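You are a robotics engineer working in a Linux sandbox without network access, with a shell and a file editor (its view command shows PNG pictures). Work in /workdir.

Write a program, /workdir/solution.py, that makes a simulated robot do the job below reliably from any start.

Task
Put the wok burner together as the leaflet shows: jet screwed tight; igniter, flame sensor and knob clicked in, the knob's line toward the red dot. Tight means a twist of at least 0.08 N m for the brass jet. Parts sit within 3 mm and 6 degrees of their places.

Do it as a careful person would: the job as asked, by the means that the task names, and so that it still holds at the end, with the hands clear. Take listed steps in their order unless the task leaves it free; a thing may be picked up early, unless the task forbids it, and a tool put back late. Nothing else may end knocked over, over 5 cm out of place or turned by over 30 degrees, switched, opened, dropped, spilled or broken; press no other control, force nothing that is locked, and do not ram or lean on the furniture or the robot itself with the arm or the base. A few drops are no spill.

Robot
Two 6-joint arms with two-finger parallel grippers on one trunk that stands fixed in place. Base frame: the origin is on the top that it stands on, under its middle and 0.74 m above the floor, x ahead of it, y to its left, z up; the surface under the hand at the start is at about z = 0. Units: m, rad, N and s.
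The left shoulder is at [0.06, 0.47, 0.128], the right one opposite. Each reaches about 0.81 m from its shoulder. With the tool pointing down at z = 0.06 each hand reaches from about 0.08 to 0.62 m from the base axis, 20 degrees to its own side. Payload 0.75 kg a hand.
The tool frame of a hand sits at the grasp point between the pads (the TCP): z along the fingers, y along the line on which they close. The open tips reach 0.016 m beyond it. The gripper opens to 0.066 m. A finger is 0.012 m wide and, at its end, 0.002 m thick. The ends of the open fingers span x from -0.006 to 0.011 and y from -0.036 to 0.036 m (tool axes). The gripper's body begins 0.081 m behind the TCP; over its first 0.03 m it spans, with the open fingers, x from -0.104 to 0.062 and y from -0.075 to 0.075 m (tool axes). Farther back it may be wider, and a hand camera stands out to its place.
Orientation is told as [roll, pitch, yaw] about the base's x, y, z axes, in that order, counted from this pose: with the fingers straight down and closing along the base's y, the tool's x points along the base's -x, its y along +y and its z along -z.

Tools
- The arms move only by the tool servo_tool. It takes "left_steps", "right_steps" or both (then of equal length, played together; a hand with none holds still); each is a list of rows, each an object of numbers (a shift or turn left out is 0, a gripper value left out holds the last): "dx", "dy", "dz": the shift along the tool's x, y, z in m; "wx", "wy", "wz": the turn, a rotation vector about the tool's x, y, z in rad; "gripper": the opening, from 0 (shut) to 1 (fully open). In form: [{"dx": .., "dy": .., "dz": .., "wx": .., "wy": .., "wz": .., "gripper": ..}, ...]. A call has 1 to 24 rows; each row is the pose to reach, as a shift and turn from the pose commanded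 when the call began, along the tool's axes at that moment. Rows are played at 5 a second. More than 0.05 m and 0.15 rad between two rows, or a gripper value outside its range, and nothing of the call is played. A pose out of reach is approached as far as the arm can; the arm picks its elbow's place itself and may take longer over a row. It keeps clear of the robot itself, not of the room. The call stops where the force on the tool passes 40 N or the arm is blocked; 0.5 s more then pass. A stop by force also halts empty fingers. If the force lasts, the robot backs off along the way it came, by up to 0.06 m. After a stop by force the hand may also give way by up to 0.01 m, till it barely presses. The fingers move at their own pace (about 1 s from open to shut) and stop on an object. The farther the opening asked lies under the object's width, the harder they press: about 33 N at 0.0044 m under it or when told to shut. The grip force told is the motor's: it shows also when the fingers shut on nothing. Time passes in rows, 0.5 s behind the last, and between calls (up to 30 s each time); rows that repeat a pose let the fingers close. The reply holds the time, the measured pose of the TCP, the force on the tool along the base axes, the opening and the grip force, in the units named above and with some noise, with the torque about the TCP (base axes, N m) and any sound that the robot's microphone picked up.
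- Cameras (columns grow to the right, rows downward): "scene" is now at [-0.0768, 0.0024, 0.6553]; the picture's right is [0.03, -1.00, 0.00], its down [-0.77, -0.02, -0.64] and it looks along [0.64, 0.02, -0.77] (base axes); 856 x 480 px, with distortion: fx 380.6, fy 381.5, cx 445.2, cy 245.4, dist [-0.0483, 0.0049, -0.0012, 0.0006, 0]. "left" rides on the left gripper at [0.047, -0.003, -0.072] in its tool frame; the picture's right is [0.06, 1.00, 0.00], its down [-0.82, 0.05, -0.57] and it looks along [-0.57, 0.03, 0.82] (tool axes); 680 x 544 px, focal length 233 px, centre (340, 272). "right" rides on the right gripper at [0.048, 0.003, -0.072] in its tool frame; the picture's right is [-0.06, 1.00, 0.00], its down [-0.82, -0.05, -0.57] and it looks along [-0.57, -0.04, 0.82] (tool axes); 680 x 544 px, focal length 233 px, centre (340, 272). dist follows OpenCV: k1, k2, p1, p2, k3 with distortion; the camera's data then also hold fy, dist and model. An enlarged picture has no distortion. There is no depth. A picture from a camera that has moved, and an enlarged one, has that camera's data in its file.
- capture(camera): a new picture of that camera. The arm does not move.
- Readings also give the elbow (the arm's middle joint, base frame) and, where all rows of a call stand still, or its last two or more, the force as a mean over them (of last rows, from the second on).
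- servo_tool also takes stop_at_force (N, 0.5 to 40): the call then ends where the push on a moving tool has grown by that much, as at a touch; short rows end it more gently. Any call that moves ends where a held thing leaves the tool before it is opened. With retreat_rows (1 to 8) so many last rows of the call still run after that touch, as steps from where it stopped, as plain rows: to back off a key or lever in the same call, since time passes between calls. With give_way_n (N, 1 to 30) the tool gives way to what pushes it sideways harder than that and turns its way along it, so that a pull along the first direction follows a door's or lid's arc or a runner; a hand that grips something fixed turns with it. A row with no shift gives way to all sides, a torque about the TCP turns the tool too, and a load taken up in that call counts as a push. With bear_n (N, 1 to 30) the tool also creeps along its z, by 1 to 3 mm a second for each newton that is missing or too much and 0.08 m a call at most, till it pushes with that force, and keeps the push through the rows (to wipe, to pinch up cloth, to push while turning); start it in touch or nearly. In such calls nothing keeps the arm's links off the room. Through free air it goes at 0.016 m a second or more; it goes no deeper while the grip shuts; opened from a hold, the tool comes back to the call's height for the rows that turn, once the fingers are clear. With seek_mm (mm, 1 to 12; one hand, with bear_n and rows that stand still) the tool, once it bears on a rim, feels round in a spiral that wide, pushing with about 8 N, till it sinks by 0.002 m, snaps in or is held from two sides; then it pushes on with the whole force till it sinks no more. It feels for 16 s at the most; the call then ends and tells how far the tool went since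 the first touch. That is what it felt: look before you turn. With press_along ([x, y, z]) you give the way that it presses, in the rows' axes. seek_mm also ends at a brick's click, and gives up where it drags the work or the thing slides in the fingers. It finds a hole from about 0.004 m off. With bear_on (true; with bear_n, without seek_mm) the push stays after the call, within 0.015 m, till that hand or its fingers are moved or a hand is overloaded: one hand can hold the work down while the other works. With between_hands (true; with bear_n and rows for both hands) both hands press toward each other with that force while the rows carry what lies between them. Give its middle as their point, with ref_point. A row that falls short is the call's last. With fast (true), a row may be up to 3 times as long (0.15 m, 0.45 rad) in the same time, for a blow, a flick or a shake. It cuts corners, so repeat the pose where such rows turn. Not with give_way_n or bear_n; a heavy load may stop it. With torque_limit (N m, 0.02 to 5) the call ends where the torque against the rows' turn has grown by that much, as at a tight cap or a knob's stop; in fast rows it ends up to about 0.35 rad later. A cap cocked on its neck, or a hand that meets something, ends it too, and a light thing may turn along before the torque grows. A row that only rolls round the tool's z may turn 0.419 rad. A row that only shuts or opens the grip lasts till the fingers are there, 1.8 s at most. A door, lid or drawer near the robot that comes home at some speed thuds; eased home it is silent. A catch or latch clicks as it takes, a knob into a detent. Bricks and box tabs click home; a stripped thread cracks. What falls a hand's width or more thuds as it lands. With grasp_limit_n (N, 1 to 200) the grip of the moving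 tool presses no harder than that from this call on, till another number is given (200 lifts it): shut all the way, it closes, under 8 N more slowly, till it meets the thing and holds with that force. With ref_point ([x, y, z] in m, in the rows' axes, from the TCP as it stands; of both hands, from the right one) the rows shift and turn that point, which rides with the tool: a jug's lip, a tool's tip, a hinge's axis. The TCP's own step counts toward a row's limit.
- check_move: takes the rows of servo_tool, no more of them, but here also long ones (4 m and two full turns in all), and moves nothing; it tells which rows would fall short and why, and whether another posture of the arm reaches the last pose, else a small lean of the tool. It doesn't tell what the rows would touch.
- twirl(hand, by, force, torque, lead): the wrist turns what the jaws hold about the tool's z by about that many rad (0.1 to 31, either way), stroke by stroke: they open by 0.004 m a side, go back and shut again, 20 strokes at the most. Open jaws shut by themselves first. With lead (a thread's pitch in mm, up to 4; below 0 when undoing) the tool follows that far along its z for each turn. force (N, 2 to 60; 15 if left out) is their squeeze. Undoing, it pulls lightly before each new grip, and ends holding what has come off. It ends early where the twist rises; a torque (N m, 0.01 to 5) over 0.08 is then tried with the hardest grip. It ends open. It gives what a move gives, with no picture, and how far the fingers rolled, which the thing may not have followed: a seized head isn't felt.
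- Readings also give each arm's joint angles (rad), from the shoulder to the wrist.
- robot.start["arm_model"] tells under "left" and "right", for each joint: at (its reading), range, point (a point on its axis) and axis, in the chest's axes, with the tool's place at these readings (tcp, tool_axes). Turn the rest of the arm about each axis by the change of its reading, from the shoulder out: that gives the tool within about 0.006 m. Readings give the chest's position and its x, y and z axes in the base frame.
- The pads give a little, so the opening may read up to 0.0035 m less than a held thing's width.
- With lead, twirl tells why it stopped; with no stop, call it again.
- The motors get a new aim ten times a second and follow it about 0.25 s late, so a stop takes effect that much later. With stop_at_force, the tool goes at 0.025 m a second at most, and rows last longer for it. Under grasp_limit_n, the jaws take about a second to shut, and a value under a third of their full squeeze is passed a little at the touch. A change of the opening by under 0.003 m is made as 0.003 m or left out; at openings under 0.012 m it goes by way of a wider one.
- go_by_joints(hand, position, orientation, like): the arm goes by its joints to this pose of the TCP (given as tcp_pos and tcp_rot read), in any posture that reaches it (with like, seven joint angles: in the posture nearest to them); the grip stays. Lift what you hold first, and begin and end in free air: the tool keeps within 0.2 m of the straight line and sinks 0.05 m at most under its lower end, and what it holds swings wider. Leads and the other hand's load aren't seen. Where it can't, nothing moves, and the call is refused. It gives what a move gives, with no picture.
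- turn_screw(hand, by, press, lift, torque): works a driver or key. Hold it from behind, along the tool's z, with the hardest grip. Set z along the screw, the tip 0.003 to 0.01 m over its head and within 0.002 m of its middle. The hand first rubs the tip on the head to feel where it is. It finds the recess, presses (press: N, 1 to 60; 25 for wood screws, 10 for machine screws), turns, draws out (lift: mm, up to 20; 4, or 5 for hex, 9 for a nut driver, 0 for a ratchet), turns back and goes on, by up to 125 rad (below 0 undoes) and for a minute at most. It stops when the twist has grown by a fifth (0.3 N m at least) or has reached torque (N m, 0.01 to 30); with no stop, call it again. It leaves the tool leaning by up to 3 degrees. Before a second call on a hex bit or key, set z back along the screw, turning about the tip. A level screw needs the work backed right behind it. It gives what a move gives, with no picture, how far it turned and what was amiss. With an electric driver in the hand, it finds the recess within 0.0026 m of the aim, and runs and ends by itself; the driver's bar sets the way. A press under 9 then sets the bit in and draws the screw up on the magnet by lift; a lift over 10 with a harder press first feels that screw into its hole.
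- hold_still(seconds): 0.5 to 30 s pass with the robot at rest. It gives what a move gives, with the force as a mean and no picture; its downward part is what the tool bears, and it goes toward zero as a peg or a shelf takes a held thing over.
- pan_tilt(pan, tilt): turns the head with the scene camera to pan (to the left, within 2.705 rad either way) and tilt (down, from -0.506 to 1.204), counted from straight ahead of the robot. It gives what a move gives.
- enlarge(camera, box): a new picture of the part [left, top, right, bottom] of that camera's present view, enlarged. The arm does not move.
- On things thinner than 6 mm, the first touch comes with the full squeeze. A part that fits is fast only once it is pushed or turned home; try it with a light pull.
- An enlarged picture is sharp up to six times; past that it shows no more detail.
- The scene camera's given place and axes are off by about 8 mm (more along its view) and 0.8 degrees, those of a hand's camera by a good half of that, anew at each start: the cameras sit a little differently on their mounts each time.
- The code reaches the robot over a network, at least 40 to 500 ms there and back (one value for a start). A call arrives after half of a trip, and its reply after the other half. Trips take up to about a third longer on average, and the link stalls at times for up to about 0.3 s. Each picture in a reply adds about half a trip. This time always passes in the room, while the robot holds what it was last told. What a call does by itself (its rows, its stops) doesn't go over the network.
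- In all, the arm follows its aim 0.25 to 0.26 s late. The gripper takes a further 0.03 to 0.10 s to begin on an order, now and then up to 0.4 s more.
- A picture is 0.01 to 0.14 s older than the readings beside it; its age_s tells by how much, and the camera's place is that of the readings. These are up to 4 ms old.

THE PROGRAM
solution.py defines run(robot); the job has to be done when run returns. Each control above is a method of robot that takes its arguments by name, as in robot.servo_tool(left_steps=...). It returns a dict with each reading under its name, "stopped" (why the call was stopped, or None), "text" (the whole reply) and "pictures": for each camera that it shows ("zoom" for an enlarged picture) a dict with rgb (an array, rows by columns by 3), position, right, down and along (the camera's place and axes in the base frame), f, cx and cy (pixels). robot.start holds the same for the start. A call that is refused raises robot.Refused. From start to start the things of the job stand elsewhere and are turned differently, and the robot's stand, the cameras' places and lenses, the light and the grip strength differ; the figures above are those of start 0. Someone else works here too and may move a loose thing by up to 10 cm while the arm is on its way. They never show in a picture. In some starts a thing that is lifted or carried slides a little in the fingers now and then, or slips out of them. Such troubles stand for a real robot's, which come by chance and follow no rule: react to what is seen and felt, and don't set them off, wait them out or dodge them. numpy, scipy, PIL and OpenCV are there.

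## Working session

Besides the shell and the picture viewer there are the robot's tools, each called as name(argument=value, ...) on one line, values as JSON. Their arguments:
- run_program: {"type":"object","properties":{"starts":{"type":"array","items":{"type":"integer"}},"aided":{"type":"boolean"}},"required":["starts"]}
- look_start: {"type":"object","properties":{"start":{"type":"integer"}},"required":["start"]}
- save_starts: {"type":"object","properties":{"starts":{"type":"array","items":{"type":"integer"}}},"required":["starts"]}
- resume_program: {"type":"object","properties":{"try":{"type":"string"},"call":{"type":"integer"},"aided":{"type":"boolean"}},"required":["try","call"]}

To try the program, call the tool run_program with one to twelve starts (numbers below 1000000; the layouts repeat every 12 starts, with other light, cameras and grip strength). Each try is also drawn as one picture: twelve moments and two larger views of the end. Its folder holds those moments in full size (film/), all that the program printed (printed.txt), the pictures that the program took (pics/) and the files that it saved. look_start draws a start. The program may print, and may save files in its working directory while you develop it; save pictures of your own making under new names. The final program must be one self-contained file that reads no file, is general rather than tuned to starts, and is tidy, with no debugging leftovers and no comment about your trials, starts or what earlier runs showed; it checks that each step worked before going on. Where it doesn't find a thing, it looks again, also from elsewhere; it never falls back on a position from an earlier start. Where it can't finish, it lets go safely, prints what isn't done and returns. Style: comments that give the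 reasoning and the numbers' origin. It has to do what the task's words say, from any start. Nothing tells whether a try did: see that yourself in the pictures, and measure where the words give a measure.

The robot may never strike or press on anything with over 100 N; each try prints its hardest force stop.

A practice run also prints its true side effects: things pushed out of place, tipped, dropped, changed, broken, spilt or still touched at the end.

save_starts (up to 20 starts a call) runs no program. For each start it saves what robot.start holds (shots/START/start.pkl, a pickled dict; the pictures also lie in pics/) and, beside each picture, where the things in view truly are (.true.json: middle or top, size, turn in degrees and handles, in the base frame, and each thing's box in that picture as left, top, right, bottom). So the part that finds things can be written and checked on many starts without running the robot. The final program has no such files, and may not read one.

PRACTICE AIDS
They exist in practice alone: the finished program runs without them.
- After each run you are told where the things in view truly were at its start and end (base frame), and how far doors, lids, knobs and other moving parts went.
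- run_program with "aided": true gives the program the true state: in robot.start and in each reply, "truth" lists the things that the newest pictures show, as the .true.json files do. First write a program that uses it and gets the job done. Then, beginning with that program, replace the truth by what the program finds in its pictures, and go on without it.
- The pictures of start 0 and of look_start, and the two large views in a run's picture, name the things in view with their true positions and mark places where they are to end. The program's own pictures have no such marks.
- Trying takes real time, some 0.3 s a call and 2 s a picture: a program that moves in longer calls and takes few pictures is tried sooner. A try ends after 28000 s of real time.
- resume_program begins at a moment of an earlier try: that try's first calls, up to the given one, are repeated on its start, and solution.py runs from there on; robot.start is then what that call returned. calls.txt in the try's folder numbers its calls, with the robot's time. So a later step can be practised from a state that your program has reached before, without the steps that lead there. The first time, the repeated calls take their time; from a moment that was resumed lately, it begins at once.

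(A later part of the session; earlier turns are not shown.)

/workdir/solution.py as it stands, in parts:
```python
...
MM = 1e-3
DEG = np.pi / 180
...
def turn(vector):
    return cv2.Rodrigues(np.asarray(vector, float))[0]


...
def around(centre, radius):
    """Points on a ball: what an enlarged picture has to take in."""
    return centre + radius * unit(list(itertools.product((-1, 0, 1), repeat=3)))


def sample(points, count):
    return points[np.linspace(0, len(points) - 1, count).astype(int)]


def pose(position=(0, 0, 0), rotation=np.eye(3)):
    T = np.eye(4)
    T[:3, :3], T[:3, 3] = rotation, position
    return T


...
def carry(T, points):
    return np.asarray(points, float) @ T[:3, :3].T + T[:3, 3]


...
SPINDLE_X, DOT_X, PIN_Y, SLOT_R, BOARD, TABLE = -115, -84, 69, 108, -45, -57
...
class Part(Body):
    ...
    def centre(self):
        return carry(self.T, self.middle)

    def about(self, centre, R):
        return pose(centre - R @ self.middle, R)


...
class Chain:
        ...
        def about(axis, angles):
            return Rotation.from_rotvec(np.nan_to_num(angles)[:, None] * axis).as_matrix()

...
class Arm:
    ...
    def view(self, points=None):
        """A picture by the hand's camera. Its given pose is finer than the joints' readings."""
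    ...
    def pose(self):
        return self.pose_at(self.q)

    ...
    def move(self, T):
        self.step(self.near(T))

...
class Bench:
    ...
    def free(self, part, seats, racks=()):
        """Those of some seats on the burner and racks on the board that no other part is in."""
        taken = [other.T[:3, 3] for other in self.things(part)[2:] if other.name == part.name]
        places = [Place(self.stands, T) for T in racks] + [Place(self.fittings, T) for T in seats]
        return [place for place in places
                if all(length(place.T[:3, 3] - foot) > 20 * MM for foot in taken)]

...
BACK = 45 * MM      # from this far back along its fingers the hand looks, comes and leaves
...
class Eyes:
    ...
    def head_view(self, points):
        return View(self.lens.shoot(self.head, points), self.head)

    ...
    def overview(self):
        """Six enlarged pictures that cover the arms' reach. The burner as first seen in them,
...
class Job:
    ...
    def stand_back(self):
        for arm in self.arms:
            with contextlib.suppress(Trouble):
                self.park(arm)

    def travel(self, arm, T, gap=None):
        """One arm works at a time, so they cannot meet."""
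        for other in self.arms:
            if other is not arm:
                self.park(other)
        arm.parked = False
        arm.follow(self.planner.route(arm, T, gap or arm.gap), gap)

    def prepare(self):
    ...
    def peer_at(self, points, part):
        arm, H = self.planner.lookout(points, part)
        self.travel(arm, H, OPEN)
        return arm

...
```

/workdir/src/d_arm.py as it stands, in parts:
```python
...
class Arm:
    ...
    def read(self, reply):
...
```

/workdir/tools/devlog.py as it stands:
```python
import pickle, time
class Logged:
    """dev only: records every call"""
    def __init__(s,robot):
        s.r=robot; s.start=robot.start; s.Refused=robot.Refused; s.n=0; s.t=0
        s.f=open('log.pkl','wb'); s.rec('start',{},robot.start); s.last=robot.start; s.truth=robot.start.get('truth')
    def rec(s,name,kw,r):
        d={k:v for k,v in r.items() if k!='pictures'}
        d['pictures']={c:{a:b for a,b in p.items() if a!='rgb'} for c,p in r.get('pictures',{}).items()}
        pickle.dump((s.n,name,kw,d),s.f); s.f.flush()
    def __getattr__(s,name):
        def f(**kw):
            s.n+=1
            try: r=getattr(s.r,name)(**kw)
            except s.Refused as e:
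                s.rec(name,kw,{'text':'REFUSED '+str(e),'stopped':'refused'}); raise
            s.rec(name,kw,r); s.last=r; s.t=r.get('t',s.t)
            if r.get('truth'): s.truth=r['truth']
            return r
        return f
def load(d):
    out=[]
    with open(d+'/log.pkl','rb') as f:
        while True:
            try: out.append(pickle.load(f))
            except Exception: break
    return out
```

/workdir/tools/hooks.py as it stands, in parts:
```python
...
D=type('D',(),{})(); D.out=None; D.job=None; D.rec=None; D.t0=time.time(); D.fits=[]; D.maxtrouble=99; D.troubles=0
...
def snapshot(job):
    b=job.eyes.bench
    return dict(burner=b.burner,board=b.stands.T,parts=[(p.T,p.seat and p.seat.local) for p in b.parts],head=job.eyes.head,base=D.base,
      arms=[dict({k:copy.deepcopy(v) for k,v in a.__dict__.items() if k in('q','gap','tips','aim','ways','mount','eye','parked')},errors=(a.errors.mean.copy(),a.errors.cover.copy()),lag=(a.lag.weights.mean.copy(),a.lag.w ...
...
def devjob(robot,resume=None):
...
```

View /tmp/a.png

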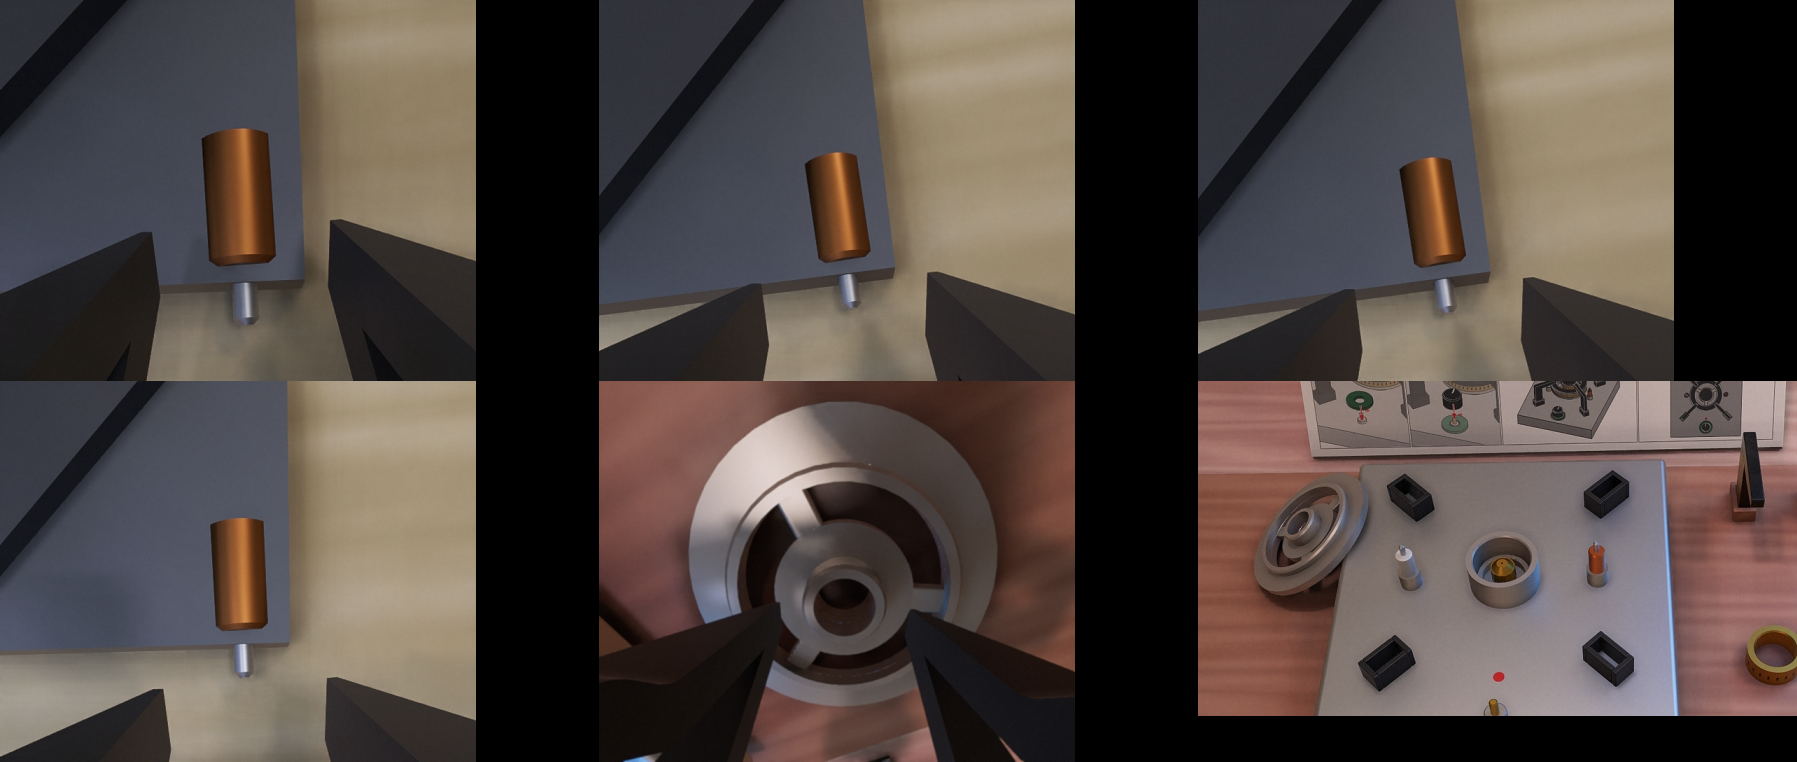

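```bash
cd /workdir && cat src/b_vision.py; sed -n 95,306p src/a_geom.py
```

```text
# ----------------------------------------------------------------------------- pictures

DIRECTIONS = 8      # edge directions that are told apart in the coarse search
EDGE = 0.045        # slope of the log colour per pixel at which an edge counts half


def camera_pose(picture):
    axes = np.c_[picture["right"], picture["down"], picture["along"]]
    return pose(picture["position"], Rotation.from_matrix(axes).as_matrix())


class View:
    """A picture without distortion and the best known pose T of its camera."""

    def __init__(self, picture, T):
        self.rgb, self.f, self.T = np.asarray(picture["rgb"]), picture["f"], T
        # The cameras count from the corner of the first pixel, arrays from its middle.
        self.centre = np.array([picture["cx"], picture["cy"]]) - 0.5
        self.size = np.array(self.rgb.shape[1::-1])
        # In logarithms an edge is as strong in the shade as in the light; the added
        # constant keeps the grain of black areas down.
        self.levels = [np.log(cv2.GaussianBlur(self.rgb.astype(np.float32), (0, 0), 0.8) + 30)]
        self.responses = {}

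    @property
    def eye(self):
        return self.T[:3, 3]

    def level(self, k):
        """The picture halved k times."""
        while len(self.levels) <= k:
            self.levels.append(cv2.pyrDown(self.levels[-1]))
        return self.levels[k]

    def project(self, points):
        local = carry(inverse(self.T), points)
        depth = np.maximum(local[..., 2], 1e-4)
        return self.f * local[..., :2] / depth[..., None] + self.centre, depth

    def rays(self, pixels):
        flat = (np.atleast_2d(pixels) - self.centre) / self.f
        return unit(np.c_[flat, np.ones(len(flat))]) @ self.T[:3, :3].T

    def shows(self, points, margin=3):
        pixels, depth = self.project(points)
        return (depth > 0.02) & ((pixels > margin) & (pixels < self.size - 1 - margin)).all(-1)

    def response(self, k):
        """For each direction a map from 0 to 1: is there an edge with that normal close by?"""
        if k not in self.responses:
            gx, gy = (cv2.Sobel(self.level(k), -1, *d, scale=1 / 8) for d in ((1, 0), (0, 1)))
            xx, yy, xy = (gx * gx).sum(2), (gy * gy).sum(2), (gx * gy).sum(2)
            maps = []
            for angle in np.arange(DIRECTIONS) * 2 * np.pi / DIRECTIONS:
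                match = (float(np.cos(angle)) * (xx - yy) + float(np.sin(angle)) * 2 * xy)
                match = (match / (xx + yy + EDGE ** 2)).clip(0) ** 2
                match[[0, -1]], match[:, [0, -1]] = 0, 0
                maps.append(match)
            self.responses[k] = np.array(maps)
        return self.responses[k]


class Lens:
    """Takes whole or enlarged pictures with one camera."""

    def __init__(self, robot, name):
        self.robot, self.name = robot, name
        self.frame = View(robot.start["pictures"][name], None)

    def shoot(self, T, points=None):
        """With points: enlarged till they just fit, as seen from camera pose T, by six at most."""
        if points is None:
            return self.robot.capture(camera=self.name)["pictures"][self.name]
        self.frame.T, size = T, self.frame.size
        pixels = self.frame.project(points)[0].clip(0, size)
        half = size * np.clip((np.ptp(pixels, axis=0) / size).max(), 1 / 6, 1) / 2
        middle = ((pixels.min(0) + pixels.max(0)) / 2).clip(half, size - half)
        area = np.r_[middle - half, middle + half].round().astype(int).tolist()
        return self.robot.enlarge(camera=self.name, box=area)["pictures"]["zoom"]


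class Trace:
    """The edges of some bodies as one view should show them, and how they move in it
    when the bodies move by a twist about the pivot."""

    def __init__(self, view, bodies, blockers, pivot):
        self.view = view
        parts = [body.edges(view.eye) for body in bodies]
        points, tangents, outward = (np.vstack(column) for column in zip(*parts))
        keep = np.flatnonzero(view.shows(points))
        for body in list(bodies) + list(blockers):
            rays = unit(view.eye - points[keep])
            # Started a little off the surface, or an edge would hide itself.
            starts = points[keep] + 0.3 * MM * rays + 0.05 * MM * outward[keep]
            # The last 35 mm before a hand's camera are its own housing.
            free = np.linalg.norm(view.eye - starts, axis=1) - 35 * MM
            keep = keep[body.cut(starts, rays) > free]
        self.points, self.tangents, self.outward = points[keep], tangents[keep], outward[keep]
        # An edge counts by its length in the picture. An outline nearly always shows;
        # whether a crease does is up to the light.
        lengths = np.linalg.norm(np.cross(self.tangents, unit(self.points - view.eye)), axis=1)
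        self.weights = lengths * np.where(self.outward.any(1), 1, 0.35) + 1e-6
        self.place(np.eye(4), pivot)

    def place(self, M, pivot):
        view, points = self.view, carry(M, self.points)
        self.pixels, depth = view.project(points)
        self.scale = view.f / depth
        right, down, along = view.T[:3, :3].T
        flat = (self.pixels - view.centre) / view.f
        by_shift = (np.array([right, down]) - flat[..., None] * along) * self.scale[:, None, None]
        by_turn = np.cross((points - carry(M, pivot))[:, None], by_shift)
        self.rates = np.concatenate([by_shift, by_turn], axis=2)
        tangents = np.einsum("nij,nj->ni", by_shift, self.tangents @ M[:3, :3].T)
        self.normals = unit(tangents[:, ::-1] * [1, -1])

    def scores(self, twists, grain, most=250):
        """For each twist the share of edge points that land within about grain (m) of an
        edge of their own direction."""
        some = np.linspace(0, len(self.points) - 1, min(most, len(self.points))).astype(int)
        k = int(np.clip(np.round(np.log2(np.median(self.scale) * grain / 1.5)), 0, 4))
        maps = self.view.response(k)
        normals = self.normals[some]
        direction = np.round(np.arctan2(normals[:, 1], normals[:, 0]) / np.pi * DIRECTIONS)
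        pixels = self.pixels[some, :, None] + self.rates[some] @ twists.T
        u, v = (pixels / 2 ** k + 0.5).astype(np.int32).transpose(1, 0, 2)
        found = maps[direction.astype(int)[:, None] % DIRECTIONS,
                     v.clip(0, maps.shape[1] - 1), u.clip(0, maps.shape[2] - 1)]
        return self.weights[some] @ found / self.weights[some].sum()

    def measure(self, reach):
        """Looks along each point's normal for the likeliest edge within about reach (m).
        Gives its offset and the reach in pixels, and its strength from 0 to 1."""
        reach = np.maximum(self.scale * reach, 1.0)
        k = int(np.clip(np.log2(np.median(reach) / 2.5), 0, 3))
        steps = np.arange(-12, 13)
        sideways = self.normals[:, ::-1] * [1, -1]
        strips = []
        for side in (-1.5, 0, 1.5):
            at = ((self.pixels / 2 ** k + side * sideways)[:, None]
                  + steps[:, None] * self.normals[:, None]).astype(np.float32)
            strips.append(cv2.remap(self.view.level(k), at[..., 0], at[..., 1],
                                    cv2.INTER_LINEAR, borderMode=cv2.BORDER_REPLICATE))
        mean = sum(strips) / 3
        across = np.linalg.norm(mean[:, 3:-1] - mean[:, 1:-3], axis=2) / 2
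        lengthwise = np.linalg.norm(strips[2] - strips[0], axis=2)[:, 2:-2] / 3
        # The place is taken from the plain values: logarithms would push it to the dark side.
        slope = np.linalg.norm(np.exp(mean[:, 2:]) - np.exp(mean[:, :-2]), axis=2)
        before, here, after = slope[:, :-2], slope[:, 1:-1], slope[:, 2:]
        peak = (here >= before) & (here > after)
        between = 0.5 * (after - before) / np.maximum(2 * here - before - after, 1e-9) * peak
        offsets = (steps[2:-2] + between) * 2 ** k
        strength = peak * across ** 2 / (across ** 2 + 4 * lengthwise ** 2 + EDGE ** 2)
        best = (strength * np.exp(-0.5 * (offsets / reach[:, None]) ** 2)).argmax(1)
        rows = np.arange(len(best))
        return offsets[rows, best], reach, strength[rows, best]


def spread(shift, tilt, spin=None, axes=np.eye(3)):
    """How unsure a pose is: a matrix that makes twists of unit normal noise."""
    tilt = np.broadcast_to(tilt, 2)
    S = np.zeros((6, 6))
    S[:3, :3] = axes * np.broadcast_to(shift, 3)
    S[3:, 3:] = axes * np.r_[tilt, tilt[0] if spin is None else spin]
    return S


class Fit:
    """Moves some bodies as one until their edges lie on those in the views.

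    M is that motion, support the share of the visible edges that were found, and
    cover the covariance of the twist that is left about the pivot."""

    def __init__(self, views, bodies, blockers, pivot, unsure, grain=2 * MM, search=True):
        self.pivot, self.unsure = pivot, unsure
        self.M, self.support, self.count = np.eye(4), 0.0, 0
        self.cover = unsure @ unsure.T
        traces = self.trace(views, bodies, blockers)
        if not traces:
            return
        starts = self.search(traces, grain) if search else [np.eye(4)]
        tried = [self.refine(traces, M, grain * np.array([1, 0.7, 0.5, 0.3])) for M in starts]
        self.M = max(tried, key=lambda result: result[1])[0]
        self.traces = self.trace(views, bodies, blockers)
        if self.traces:
            reaches = np.geomspace(max(grain / 2, 0.4 * MM), 0.25 * MM, 6)
            self.M, self.support, self.cover = self.refine(self.traces, self.M, reaches)
            self.count = sum(len(trace.points) for trace in self.traces)

    def trace(self, views, bodies, blockers):
        """The edges that show after the motion so far, carried back to before it."""
        moved, back = [body.at(self.M @ body.T) for body in bodies], inverse(self.M)
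        traces = [Trace(view, moved, blockers, self.pivot) for view in views]
        for trace in traces:
            trace.points = carry(back, trace.points)
            trace.tangents = trace.tangents @ self.M[:3, :3]
        return [trace for trace in traces if len(trace.points) >= 8]

    def search(self, traces, grain, count=2500, rounds=4, kept=4):
        """Tries random twists, breeds the best, and gives a few that differ."""
        random = np.random.default_rng(0)
        shares = np.sqrt([len(trace.points) for trace in traces])
        swarm = random.normal(size=(count, 6))
        for k in range(rounds):
            twists = swarm @ self.unsure.T
            coarse = grain * (2 if k < 2 else 1)
            merit = shares @ [trace.scores(twists, coarse) for trace in traces] / shares.sum()
            order = np.argsort(0.002 * (swarm ** 2).sum(1) - merit)
            parents = swarm[order[:40]]
            swarm = np.repeat(parents, count // 80, axis=0)
            swarm = np.r_[parents, swarm + 0.4 * 0.55 ** k * random.normal(size=swarm.shape)]
        moves = np.vstack([trace.rates / trace.scale[:, None, None] for trace in traces])[::5]
        chosen = [np.zeros(6)]
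        for twist in twists[order[:150]]:
            if len(chosen) < kept and all(
                    np.sqrt(((moves @ (twist - other)) ** 2).sum(1).mean()) > grain / 2
                    for other in chosen):
                chosen.append(twist)
        return [motion(twist, self.pivot) for twist in chosen]

    def refine(self, traces, M, reaches):
        """Least squares on the distances to the nearest edges, with a shrinking reach."""
        prior = np.linalg.inv(self.unsure @ self.unsure.T)
        for reach in reaches:
            H, g, found = prior.copy(), -prior @ twist_of(M, self.pivot), []
            for trace in traces:
                trace.place(M, self.pivot)
                offset, pixels, strength = trace.measure(reach)
                found.append(strength * np.exp(-0.5 * (offset / pixels) ** 2))
                J = np.einsum("ni,nij->nj", trace.normals, trace.rates)
                weighted = J.T * (found[-1] * strength / pixels ** 2)
                H, g = H + weighted @ J, g + weighted @ offset
            M = motion(np.linalg.solve(H, g), carry(M, self.pivot)) @ M
        weights = np.concatenate([trace.weights for trace in traces])
        return M, float(np.average(np.concatenate(found), weights=weights)), np.linalg.inv(H)



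def motion(twist, pivot):
    """The rigid motion that turns about pivot and then shifts."""
    R = turn(twist[3:])
    return pose(pivot - R @ pivot + twist[:3], R)


def twist_of(M, pivot):
    return np.r_[carry(M, pivot) - pivot, turn_vector(M[:3, :3])]


def twist_between(A, B):
    return twist_of(B @ inverse(A), A[:3, 3])


# ----------------------------------------------------------------------------- solids
# Every thing is a few turned or flat-faced solids. A solid tells which of its edges can
# show from a point of view, and where it cuts a ray; that is all that the vision needs.

CREASE = np.cos(25 * DEG)   # faces that meet more flatly than this show no edge


class Turned:
    """A solid of revolution. The profile (radius, height; mm) runs counter-clockwise."""

    def __init__(self, profile, at=(0, 0)):
        self.a = np.array(profile, float) * MM
        self.b = np.roll(self.a, -1, axis=0)
        self.at = np.r_[at, 0] * MM
        self.normal = unit((self.b - self.a)[:, ::-1] * [1, -1])
        radius, low, high = self.a[:, 0].max(), self.a[:, 1].min(), self.a[:, 1].max()
        self.middle = self.at + Z * (low + high) / 2
        self.reach = np.hypot(radius, (high - low) / 2)

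    def edges(self, eye, spacing):
        """Lists (points, tangents, outward); outward is zero except on the outline."""
        eye = eye - self.at
        found = []
        for (r, z), end, before, after in zip(self.a, self.b, np.roll(self.normal, 1, 0),
                                              self.normal):
            if r > 0:
                angles = np.linspace(0, 2 * np.pi, max(10, int(2 * np.pi * r / spacing)), False)
                radial = np.c_[np.cos(angles), np.sin(angles), 0 * angles]
                sight = np.c_[radial @ eye - r, np.full(len(angles), eye[2] - z)]
                one, two = sight @ before > 0, sight @ after > 0
                outline = (one != two) & (before[0] * after[1] > before[1] * after[0])
                keep = outline | (one & two & (before @ after < CREASE))
                out = (radial * (before + after)[0] + Z * (before + after)[1]) * outline[:, None]
                tangent = radial[:, [1, 0, 2]] * [-1, 1, 0]
                found.append(((self.at + r * radial + z * Z)[keep], tangent[keep], out[keep]))
            if abs(after[0]) > 0.2 and r + end[0] > 0:
                # The two lines along which the sight grazes a cylinder or cone.
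                cosine = (r - after[1] / after[0] * (eye[2] - z)) / (length(eye[:2]) + 1e-9)
                count = int(length(end - (r, z)) / spacing + 0.5)
                if abs(cosine) < 1 and count:
                    share = (np.arange(count)[:, None] + 0.5) / count
                    for side in (1, -1):
                        radial = heading(bearing(eye) + side * np.arccos(cosine))
                        p, q = r * radial + z * Z, end[0] * radial + end[1] * Z
                        found.append((self.at + p + share * (q - p), unit(q - p) + 0 * share,
                                      after[0] * radial + after[1] * Z + 0 * share))
        return found

    def cut(self, origins, rays):
        """How far along each ray its first crossing of the surface lies (inf: none)."""
        o, d = (origins - self.at)[:, :, None], rays[:, :, None]
        (r0, z0), (r1, z1) = self.a.T, self.b.T
        level = z0 == z1
        with np.errstate(all="ignore"):
            t = (z0[level] - o[:, 2]) / d[:, 2]
            r = np.hypot(o[:, 0] + t * d[:, 0], o[:, 1] + t * d[:, 1])
            cuts = [np.where((t > 0) & ((r - r0[level]) * (r - r1[level]) <= 0), t, np.inf)]
            r0, z0, r1, z1 = (v[~level & (r0 + r1 > 0)] for v in (r0, z0, r1, z1))
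            slope = (r1 - r0) / (z1 - z0)
            start, rate = r0 + slope * (o[:, 2] - z0), slope * d[:, 2]
            a = d[:, 0] ** 2 + d[:, 1] ** 2 - rate ** 2
            b = o[:, 0] * d[:, 0] + o[:, 1] * d[:, 1] - start * rate
            root = np.sqrt(b * b - a * (o[:, 0] ** 2 + o[:, 1] ** 2 - start ** 2))
            for t in ((-b - root) / a, (-b + root) / a):
                z = o[:, 2] + t * d[:, 2]
                cuts.append(np.where((t > 0) & ((z - z0) * (z - z1) <= 0), t, np.inf))
        return np.hstack(cuts).min(1)

    def distance(self, points):
        """Distance from the surface, below zero inside."""
        p = points - self.at
        p = np.c_[np.hypot(p[:, 0], p[:, 1]), p[:, 2]][:, None] - self.a
        side = self.b - self.a
        share = np.clip((p * side).sum(2) / (side * side).sum(1), 0, 1)
        gaps = np.linalg.norm(p - share[..., None] * side, axis=2)
        spans = (p[..., 1] >= 0) != (p[..., 1] >= side[:, 1])
        before = (p[..., 0] * side[:, 1] < p[..., 1] * side[:, 0]) == (side[:, 1] > 0)
        inside = (spans & before).sum(1) % 2
        return gaps[:, self.a[:, 0] + self.b[:, 0] > 0].min(1) * (1 - 2 * inside)

    def surface(self, spacing):
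        circles = []
        for a, b in zip(self.a, self.b):
            for r, z in np.linspace(a, b, int(length(b - a) / spacing) + 1, False):
                angles = np.linspace(0, 2 * np.pi, int(2 * np.pi * r / spacing) + 4, False)
                if r > 0:
                    circles.append(np.c_[r * np.cos(angles), r * np.sin(angles), z + 0 * angles])
        return np.vstack(circles) + self.at


class Block:
    """The convex hull of some corners (mm)."""

    def __init__(self, corners, creases=True):
        self.corners = np.array(corners, float) * MM
        hull = ConvexHull(self.corners)
        self.planes = np.unique(hull.equations.round(7), axis=0)
        self.middle = self.corners.mean(0)
        self.reach = np.linalg.norm(self.corners - self.middle, axis=1).max()
        self.triangles = self.corners[hull.simplices]
        self.lines = []
        for i, neighbours in enumerate(hull.neighbors):
            for k, j in enumerate(neighbours):
                one, two = hull.equations[[i, j], :3]
                if i < j and one @ two < 0.99999:
                    p, q = self.corners[np.delete(hull.simplices[i], k)]
                    self.lines.append((p, q, one, two, creases and one @ two < CREASE))

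    def edges(self, eye, spacing):
        found = []
        for p, q, one, two, sharp in self.lines:
            facing = int(one @ (eye - p) > 0) + int(two @ (eye - p) > 0)
            count = int(length(q - p) / spacing + 0.5)
            if count and (facing == 1 or (facing == 2 and sharp)):
                share = (np.arange(count)[:, None] + 0.5) / count
                found.append((p + share * (q - p), unit(q - p) + 0 * share,
                              (one + two) * (facing == 1) + 0 * share))
        return found

    def cut(self, origins, rays):
        rate = rays @ self.planes[:, :3].T + 1e-15
        t = -(origins @ self.planes[:, :3].T + self.planes[:, 3]) / rate
        enter = np.where(rate < 0, t, 0).max(1).clip(0)
        leave = np.where(rate > 0, t, np.inf).min(1)
        return np.where(enter < leave, enter, np.inf)

    def distance(self, points):
        return (points @ self.planes[:, :3].T + self.planes[:, 3]).max(1)

    def surface(self, spacing):
        points = [self.corners]
        points += [np.linspace(p, q, int(length(q - p) / spacing) + 2) for p, q, *_ in self.lines]
        for triangle in self.triangles:
            n = int(np.ptp(triangle, axis=0).max() / spacing) + 1
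            shares = [(i, j, n - i - j) for i in range(n + 1) for j in range(n + 1 - i)]
            points.append(np.array(shares) @ triangle / n)
        points = np.vstack(points)
        first = np.unique((points / spacing).round(), axis=0, return_index=True)[1]
        return points[np.union1d(first, np.arange(len(self.corners)))]


def box(xs, ys, zs, angle=0.0, **kind):
    return Block(np.array(list(itertools.product(xs, ys, zs))) @ turn(angle * Z).T, **kind)


class Body:
    """Solids that move as one, and where they are."""

    def __init__(self, solids, T=None, spacing=1.5 * MM):
        self.solids, self.T, self.spacing = solids, T, spacing
        self.middles = np.array([solid.middle for solid in solids])
        self.reaches = np.array([solid.reach for solid in solids])

    def at(self, T):
        twin = copy.copy(self)
        twin.T = T
        return twin

    def surface(self, spacing):
        return np.vstack([solid.surface(spacing) for solid in self.solids])

    def edges(self, eye):
        eye = carry(inverse(self.T), eye)
        found = [e for solid in self.solids for e in solid.edges(eye, self.spacing)]
        points, tangents, outward = (np.vstack(column) for column in zip(*found))
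        R = self.T[:3, :3]
        return carry(self.T, points), tangents @ R.T, outward @ R.T

    def cut(self, origins, rays):
        """For unit rays: the distance to the first surface."""
        origins, rays = carry(inverse(self.T), origins) + 0 * rays, rays @ self.T[:3, :3]
        along = (self.middles @ rays.T - (origins * rays).sum(1)).clip(0)
        passes = cdist(self.middles, origins, "sqeuclidean") - along ** 2
        near = passes <= 1.01 * self.reaches[:, None] ** 2
        first = np.full(len(rays), np.inf)
        for k in np.flatnonzero(near.any(1)):
            some = near[k]
            first[some] = np.minimum(first[some], self.solids[k].cut(origins[some], rays[some]))
        return first

    def distance(self, points, limit):
        """Distance of each point from the body, as far as it is under the limit."""
        points = carry(inverse(self.T), points)
        near = cdist(self.middles, points) < self.reaches[:, None] + limit
        least = np.full(len(points), limit)
        for k in np.flatnonzero(near.any(1)):
            some = near[k]
            least[some] = np.minimum(least[some], self.solids[k].distance(points[some]))
        return least


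def first_cut(bodies, origins, rays):
    return np.min([body.cut(origins, rays) for body in bodies], axis=0)


def distances(bodies, points, limit=0.05):
    return np.min([body.distance(points, limit) for body in bodies], axis=0)
```

```bash
cd /workdir && python - <<'E'
import glob,json,numpy as np,os
n=0
for d in sorted(glob.glob('shots/*')):
    T={}
    for f in glob.glob(d+'/pics/*.true.json'):
        j=json.load(open(f)); j=j if isinstance(j,list) else j.get('things',j)
        for t in j: T[t['name']]=t
    if not T: continue
    n+=1
    b=[t for k,t in T.items() if 'base' in k]
    for k,t in T.items():
        c=t.get('centre') or t.get('middle')
        if c[0]<0.18 and abs(c[1])>0.345: print(d,k,c,'table',round(b[0]['centre'][2]-.044,3) if b else None)
print(n)
E
ls tools; grep -n "foot\b\|self.foot\|shoulder" src/d_arm.py | head -20
```

```text
shots/11 copper flame sensor [0.154, -0.372, -0.003] table -0.009
shots/1202 copper flame sensor [0.175, -0.347, -0.001] table -0.007
shots/1204 black control knob [0.139, -0.349, 0.003] table -0.008
shots/1208 black control knob [0.178, -0.358, 0.009] table -0.002
shots/1211 copper flame sensor [0.154, -0.372, 0.003] table -0.003
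shots/1214 copper flame sensor [0.175, -0.347, -0.002] table -0.008
shots/1216 black control knob [0.139, -0.349, 0.002] table -0.009
shots/1220 black control knob [0.178, -0.358, 0.005] table -0.006
shots/1223 copper flame sensor [0.154, -0.372, 0.0] table -0.006
shots/1226 copper flame sensor [0.175, -0.347, 0.0] table -0.006
shots/1228 black control knob [0.139, -0.349, 0.01] table -0.001
shots/1232 black control knob [0.178, -0.358, 0.01] table -0.001
shots/1238 copper flame sensor [0.177, -0.447, -0.003] table -0.009
shots/1250 copper flame sensor [0.175, -0.347, 0.001] table -0.005
shots/1262 copper flame sensor [0.177, -0.447, -0.004] table -0.01
shots/2 copper flame sensor [0.175, -0.347, 0.005] table -0.001
shots/23 copper flame sensor [0.154, -0.372, 0.0] table -0.006
shots/35 copper flame sensor [0.154, -0.372, -0.001] table -0.007
shots/4 black control knob [0.139, -0.349, 0.004] table -0.007
shots/8 black control knob [0.178, -0.358, 0.003] table -0.008
shots/999983 copper flame sensor [0.154, -0.372, 0.001] table -0.005
58
__pycache__
ba.py
bases.py
bench.py
build.sh
cmp.py
dev.py
devlog.py
drops.py
ed.py
first.py
hooks.py
k.py
l.sh
last.sh
log.sh
mkbench.py
mkdrops.py
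mont.py
plans.py
proud.py
replay.py
review.py
sol_dev.py
sol_drop.py
sum.sh
unused.py
42:        self.shoulder = self.points[1]
83:        upper, fore = self.points[2] - self.shoulder, wrist - self.points[2]
84:        to = (poses @ np.r_[carry(inverse(self.tcp), wrist), 1])[:, :3] - self.shoulder
102:        upper, fore = self.points[2] - self.shoulder, self.points[4] - self.points[2]
162:        self.foot = Body([FOOT], pose(self.chain.shoulder))
197:        joint offsets and their change with the angle, bending, the hand's and the foot's seat."""
200:        foot = np.eye(6)
201:        foot[:3, 3:] = np.cross(np.eye(3), T[:3, 3] - self.chain.shoulder).T
202:        return np.hstack([spread(8 * MM, 0.3 * DEG), foot[:, 3:] * 0.8 * DEG, J * 1.5 * DEG,
240:            axis = unit(np.cross(goal[:3, 3] - self.chain.shoulder, Z))
302:        """Near the arm's foot only the robot can tell whether it lets the hand go to a pose.
304:        if self.foot.distance(carry(T, hand_cloud(round(OPEN / MM))), 50 * MM).min() > 40 * MM:
306:        inward = heading(bearing(self.chain.shoulder - T[:3, 3]))
```

save_starts(starts=[2411,2423,2435,2447,2459,2471,2483,2495,2507,2519,2531,2543,2555,2567,2579,2591,2603,2615,2627,2639])

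```text
shots/2411: start.pkl, pics/000_scene.true.json, pics/000_right.true.json, pics/000_left.true.json
shots/2423: start.pkl, pics/000_scene.true.json, pics/000_right.true.json, pics/000_left.true.json
shots/2435: start.pkl, pics/000_scene.true.json, pics/000_right.true.json, pics/000_left.true.json
shots/2447: start.pkl, pics/000_scene.true.json, pics/000_right.true.json, pics/000_left.true.json
shots/2459: start.pkl, pics/000_scene.true.json, pics/000_right.true.json, pics/000_left.true.json
shots/2471: start.pkl, pics/000_scene.true.json, pics/000_right.true.json, pics/000_left.true.json
shots/2483: start.pkl, pics/000_scene.true.json, pics/000_right.true.json, pics/000_left.true.json
shots/2495: start.pkl, pics/000_scene.true.json, pics/000_right.true.json, pics/000_left.true.json
shots/2507: start.pkl, pics/000_scene.true.json, pics/000_right.true.json, pics/000_left.true.json
shots/2519: start.pkl, pics/000_scene.true.json, pics/000_right.true.json, pics/000_left.true.json
shots/2531: start.pkl, pics/000_scene.true.json, pics/000_right.true.json, pics/000_left.true.json
shots/2543: start.pkl, pics/000_scene.true.json, pics/000_right.true.json, pics/000_left.true.json
shots/2555: start.pkl, pics/000_scene.true.json, pics/000_right.true.json, pics/000_left.true.json
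shots/2567: start.pkl, pics/000_scene.true.json, pics/000_right.true.json, pics/000_left.true.json
shots/2579: start.pkl, pics/000_scene.true.json, pics/000_right.true.json, pics/000_left.true.json
shots/2591: start.pkl, pics/000_scene.true.json, pics/000_right.true.json, pics/000_left.true.json
shots/2603: start.pkl, pics/000_scene.true.json, pics/000_right.true.json, pics/000_left.true.json
shots/2615: start.pkl, pics/000_scene.true.json, pics/000_right.true.json, pics/000_left.true.json
shots/2627: start.pkl, pics/000_scene.true.json, pics/000_right.true.json, pics/000_left.true.json
shots/2639: start.pkl, pics/000_scene.true.json, pics/000_right.true.json, pics/000_left.true.json
```

```bash
cd /workdir && python - <<'E'
exec(open('tools/dev.py').read())
rows=[]
for d in sorted(glob.glob('shots/*')):
    if int(d.split('/')[1])%12!=11: continue
    f=glob.glob(d+'/pics/*scene.true.json')[0]
    j=json.load(open(f)); j=j if isinstance(j,list) else j.get('things',j)
    b=[t for t in j if 'base' in t['name']]; s=[t for t in j if 'sensor' in t['name']]
    rows.append((round(b[0]['centre'][2]-.044,3),d,s[0]['centre'] if s else None,s[0].get('box') if s else None))
for r in sorted(rows): print(r)
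E
cat tools/bench.py | head -50; ls /tmp/*.pkl runs | tail -30 | tr '\n' ' '
```

```text
# dev: ranks of the true spots in cached overviews
__name__='x'; exec(open('/workdir/tools/replay.py').read())
def case(f):
    c=pickle.load(open(f,'rb')); R=type('R',(),{})(); R.start=c['start']; job=Job(R)
    for a,q in zip(job.arms,c['q']): a.q=q
    b=job.bench=job.eyes.bench=Bench(c['burner'],[a.foot for a in job.arms])
    for p,T in zip(b.parts,c['Ts']):
        p.T=T; ts=[t for t in c['truth'] if kind_of(t[0])==kind_of(p.name)]
        p.true=None if not ts else min(ts,key=lambda t:0 if T is None else length(t[1]-p.centre))
        if p.true and (T is None or length(p.true[1]-p.centre)>8*MM):
            p.T=p.about(p.true[1],turn(p.true[2]*DEG*Z)@turn(-p.true[3]*DEG*Y))
    return job,[View(*v) for v in c['views']],c
FILES=sorted(glob.glob('/tmp/bench/*.pkl'))
038_start182 039_start192 039_start193 039_start194 039_start195 039_start196 039_start197 039_start198 039_start199 039_start200 039_start201 039_start202 039_start203 040_start200 041_start200 042_start200 043_start200 044_start200 045_start204 045_start205 045_start206 045_start207 045_start208 045_start209 045_start210 045_start211 045_start212 045_start213 045_start214 045_start215 Traceback (most recent call last):
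  File "<stdin>", line 8, in <module>
IndexError: list index out of range
```

```bash
cd /workdir && python - <<'E'
exec(open('tools/dev.py').read())
rows=[]
for d in sorted(glob.glob('shots/*')):
    if int(d.split('/')[1])%12!=11: continue
    j=[]
    for f in glob.glob(d+'/pics/*.true.json'):
        k=json.load(open(f)); j+=k if isinstance(k,list) else k.get('things',k)
    b=[t for t in j if 'base' in t['name']]; s=[t for t in j if 'sensor' in t['name']]
    rows.append((round(b[0]['centre'][2]-.044,3) if b else 9,d,s[0]['centre'] if s else None))
for r in sorted(rows): print(r)
E
df -h /workdir | tail -1; ls /tmp/bench | wc -l; cat tools/drops.py | head -40; cat tools/sol_drop.py
```

```text
(-0.01, 'shots/2423', [0.154, -0.372, -0.004])
(-0.01, 'shots/2471', [0.154, -0.372, -0.004])
(-0.009, 'shots/11', [0.154, -0.372, -0.003])
(-0.009, 'shots/2411', [0.154, -0.372, -0.003])
(-0.009, 'shots/2447', [0.154, -0.372, -0.003])
(-0.009, 'shots/2519', [0.154, -0.372, -0.003])
(-0.009, 'shots/2567', [0.154, -0.372, -0.003])
(-0.009, 'shots/2591', [0.154, -0.372, -0.003])
(-0.007, 'shots/2495', [0.154, -0.372, -0.001])
(-0.007, 'shots/35', [0.154, -0.372, -0.001])
(-0.006, 'shots/1223', [0.154, -0.372, 0.0])
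(-0.006, 'shots/23', [0.154, -0.372, 0.0])
(-0.005, 'shots/2507', [0.154, -0.372, 0.001])
(-0.005, 'shots/2627', [0.154, -0.372, 0.001])
(-0.005, 'shots/999983', [0.154, -0.372, 0.001])
(-0.004, 'shots/2435', [0.154, -0.372, 0.002])
(-0.004, 'shots/2579', [0.154, -0.372, 0.002])
(-0.003, 'shots/1211', [0.154, -0.372, 0.003])
(-0.003, 'shots/2615', [0.154, -0.372, 0.003])
(-0.002, 'shots/2483', [0.154, -0.372, 0.004])
(-0.002, 'shots/2555', [0.154, -0.372, 0.004])
(-0.002, 'shots/2603', [0.154, -0.372, 0.004])
(-0.001, 'shots/2531', [0.154, -0.372, 0.005])
(0.0, 'shots/2459', [0.154, -0.372, 0.006])
(0.0, 'shots/2543', [0.154, -0.372, 0.006])
(9, 'shots/2639', [0.154, -0.372, -0.003])
/dev/vda        252G   24G   58G  30% /
44
__name__='x'; exec(open('/workdir/tools/replay.py').read())
DROPS=sorted(glob.glob('/tmp/drops/*.pkl'))
def dcase(f):
    c=pickle.load(open(f,'rb')); R=type('R',(),{})(); R.start=c['start']; D.job=job=Job(R); restore(job,c['s'])
    for a in job.arms:
        a.q=a.solve(job.parking(a)); a.gap=OPEN; a.parked=True
    views=[View(p,job.eyes.head) for p in c['views']]
    ts=[t for t in c['truth'] if 'support' in t['name']]
    S=[p for p in job.bench.parts if 'support' in p.name]
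    for p in S:
        m=[t for t in ts if p.T is not None and length(t['centre']-p.centre)<7*MM and abs(t['tilt']-angle_between(p.T[:3,2],Z)/DEG)<5]
        if m: ts=[t for t in ts if t is not m[0]]
        else: p.T=None; p.seat=None
    return job,views,[p for p in S if p.T is None],ts
def closer_of(views):
    def closer(points):
        c=points.mean(0); v=min(views,key=lambda v:abs(v.project(c)[0]/v.size-.5).max())
        r=np.linalg.norm(points-c,axis=1).max(); f=min(240*length(c-v.eye)/r,6*380)
        T=pose(v.eye,turn_onto(v.T[:3,2],unit(c-v.eye))@v.T[:3,:3]); K=np.array([[f,0,427.5],[0,f,239.5],[0,0,1]]); im=np.zeros((480,856,3),np.uint8)+np.median(v.rgb,(0,1)).astype(np.uint8)
        for w in [w for w in views if w is not v]+[v]:
            Kw=np.array([[w.f,0,w.centre[0]],[0,w.f,w.centre[1]],[0,0,1]])
            cv2.warpPerspective(w.rgb,K@T[:3,:3].T@w.T[:3,:3]@inverse(Kw),(856,480),im,cv2.INTER_CUBIC,cv2.BORDER_TRANSPARENT)
        return View(dict(rgb=im,f=f,cx=428,cy=240),T)
    return closer
def err(p,T,ts):
    t=min(ts,key=lambda t:length(t['centre']-carry(T,p.middle)))
    return length(t['centre']-carry(T,p.middle))/MM,angle_between(T[:3,2],Z)/DEG-t['tilt']
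exec(open('/workdir/tools/dev.py').read()); exec(open('/workdir/tools/hooks.py').read())
ONLY=['sensor']; DROP=['support']
def run(robot):
    job=devjob(robot); D.maxtrouble=40; rng=np.random.default_rng(int(abs(D.robot.start['pictures']['scene']['rgb'].astype(int).sum())))
    put=Job.put; dropped=collections.Counter(); D.limit=3000
    def dropping(self,part,leg):
        n=dropped[part]; dropped[part]+=1
        if (not DROP or any(w in part.name for w in DROP)) and (n==0 or (n==2 and self.bench.on_burner(part.centre))):
            arm=leg.arm; d=heading(rng.uniform(0,7))*rng.uniform(0,14*MM)+unit((leg.goal.T-part.T)[:3,3]*[1,1,0])*rng.choice([0,rng.uniform(0,30*MM)])+rng.uniform(0,10*MM)*Z
            for k in (1,.6,.3,0):
                H=shifted(arm.pose,k*d)
                if distances([self.bench.tops,*self.bench.obstacles(part)],np.vstack([carry(H,hand_cloud(round(arm.gap/MM)+8)),carry(H@inverse(arm.grip.G),part.skin)])).min()>5*MM and arm.reaches([H]): break
            arm.move(H); arm.part_with(); g=arm.gap
            arm.follow([arm.q,arm.near(shifted(arm.pose,heading(rng.uniform(0,7))*3*MM))],min(g+8*MM,OPEN),0)
            raise Trouble('DROPPED '+part.name)
        return put(self,part,leg)
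    Job.put=dropping
    job.prepare(); P=job.bench.parts; needs={3:[0],4:[3],5:[4],6:[5],7:[4],8:[7],14:[13]}
    for _,g in itertools.groupby(P,lambda p:p.name):
        g=list(g); p=g[0]; k=P.index(p)
        if ONLY and not any(w in p.name for w in ONLY) or any(P[j].seat is None for j in needs.get(k,[]) if j): continue
        try: job.install_all(g)
        except Lost as e: say('END',e)
        except Stop: break
    D.maxtrouble=999; job.retire()
```

```bash
cd /workdir && cat > tools/sol_plate.py <<'E'
exec(open('/workdir/tools/dev.py').read()); exec(open('/workdir/tools/hooks.py').read())
def run(robot):
    job=devjob(robot); job.prepare(); b=job.bench; e=job.eyes; p=b.parts[2]
    job.stand_back(); views=e.overview()
    t=[t for t in D.robot.start['truth']+D.robot.truth if 'sensor' in t['name']]
    c=np.array([.154,-.372,0])-D.base+b.stands.T[:3,3]; c[2]=b.stands.T[2,3]+(TABLE+6)*MM
    found=p.T; p.T=p.about(c,turn(2*DEG*Z)@turn(90*DEG*Y)); p.sure=True
    pk=lambda v:(dict(rgb=v.rgb,f=v.f,cx=v.centre[0]+.5,cy=v.centre[1]+.5),v.T)
    out=dict(found=found,T=p.T,over=[pk(v) for v in views],head=pk(e.head_view(around(c,p.radius+25*MM))),s=snapshot(job),start=D.robot.start,hand=[])
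    arm=job.peer_at(carry(p.T,sample(p.skin,30)),p); out['hand'].append((pk(arm.view(around(c,p.radius+16*MM))),snapshot(job)))
    leg=job.planner.leg(p,b.free(p,p.seats)[0],[]); arm=leg.arm
    job.travel(arm,leg.start@leg.pinch.G@pose(-BACK*Z),leg.grip.gaps[0]); out['hand'].append((pk(arm.view(around(c,p.radius+14.5*MM))),snapshot(job)))
    arm.move(leg.start@leg.pinch.G@pose(-20*MM*Z)); out['hand'].append((pk(arm.view(around(c,p.radius+9*MM))),snapshot(job)))
    pickle.dump(out,open('plate.pkl','wb'))
E
cp tools/sol_plate.py solution.py
```

```text
(no output)
```

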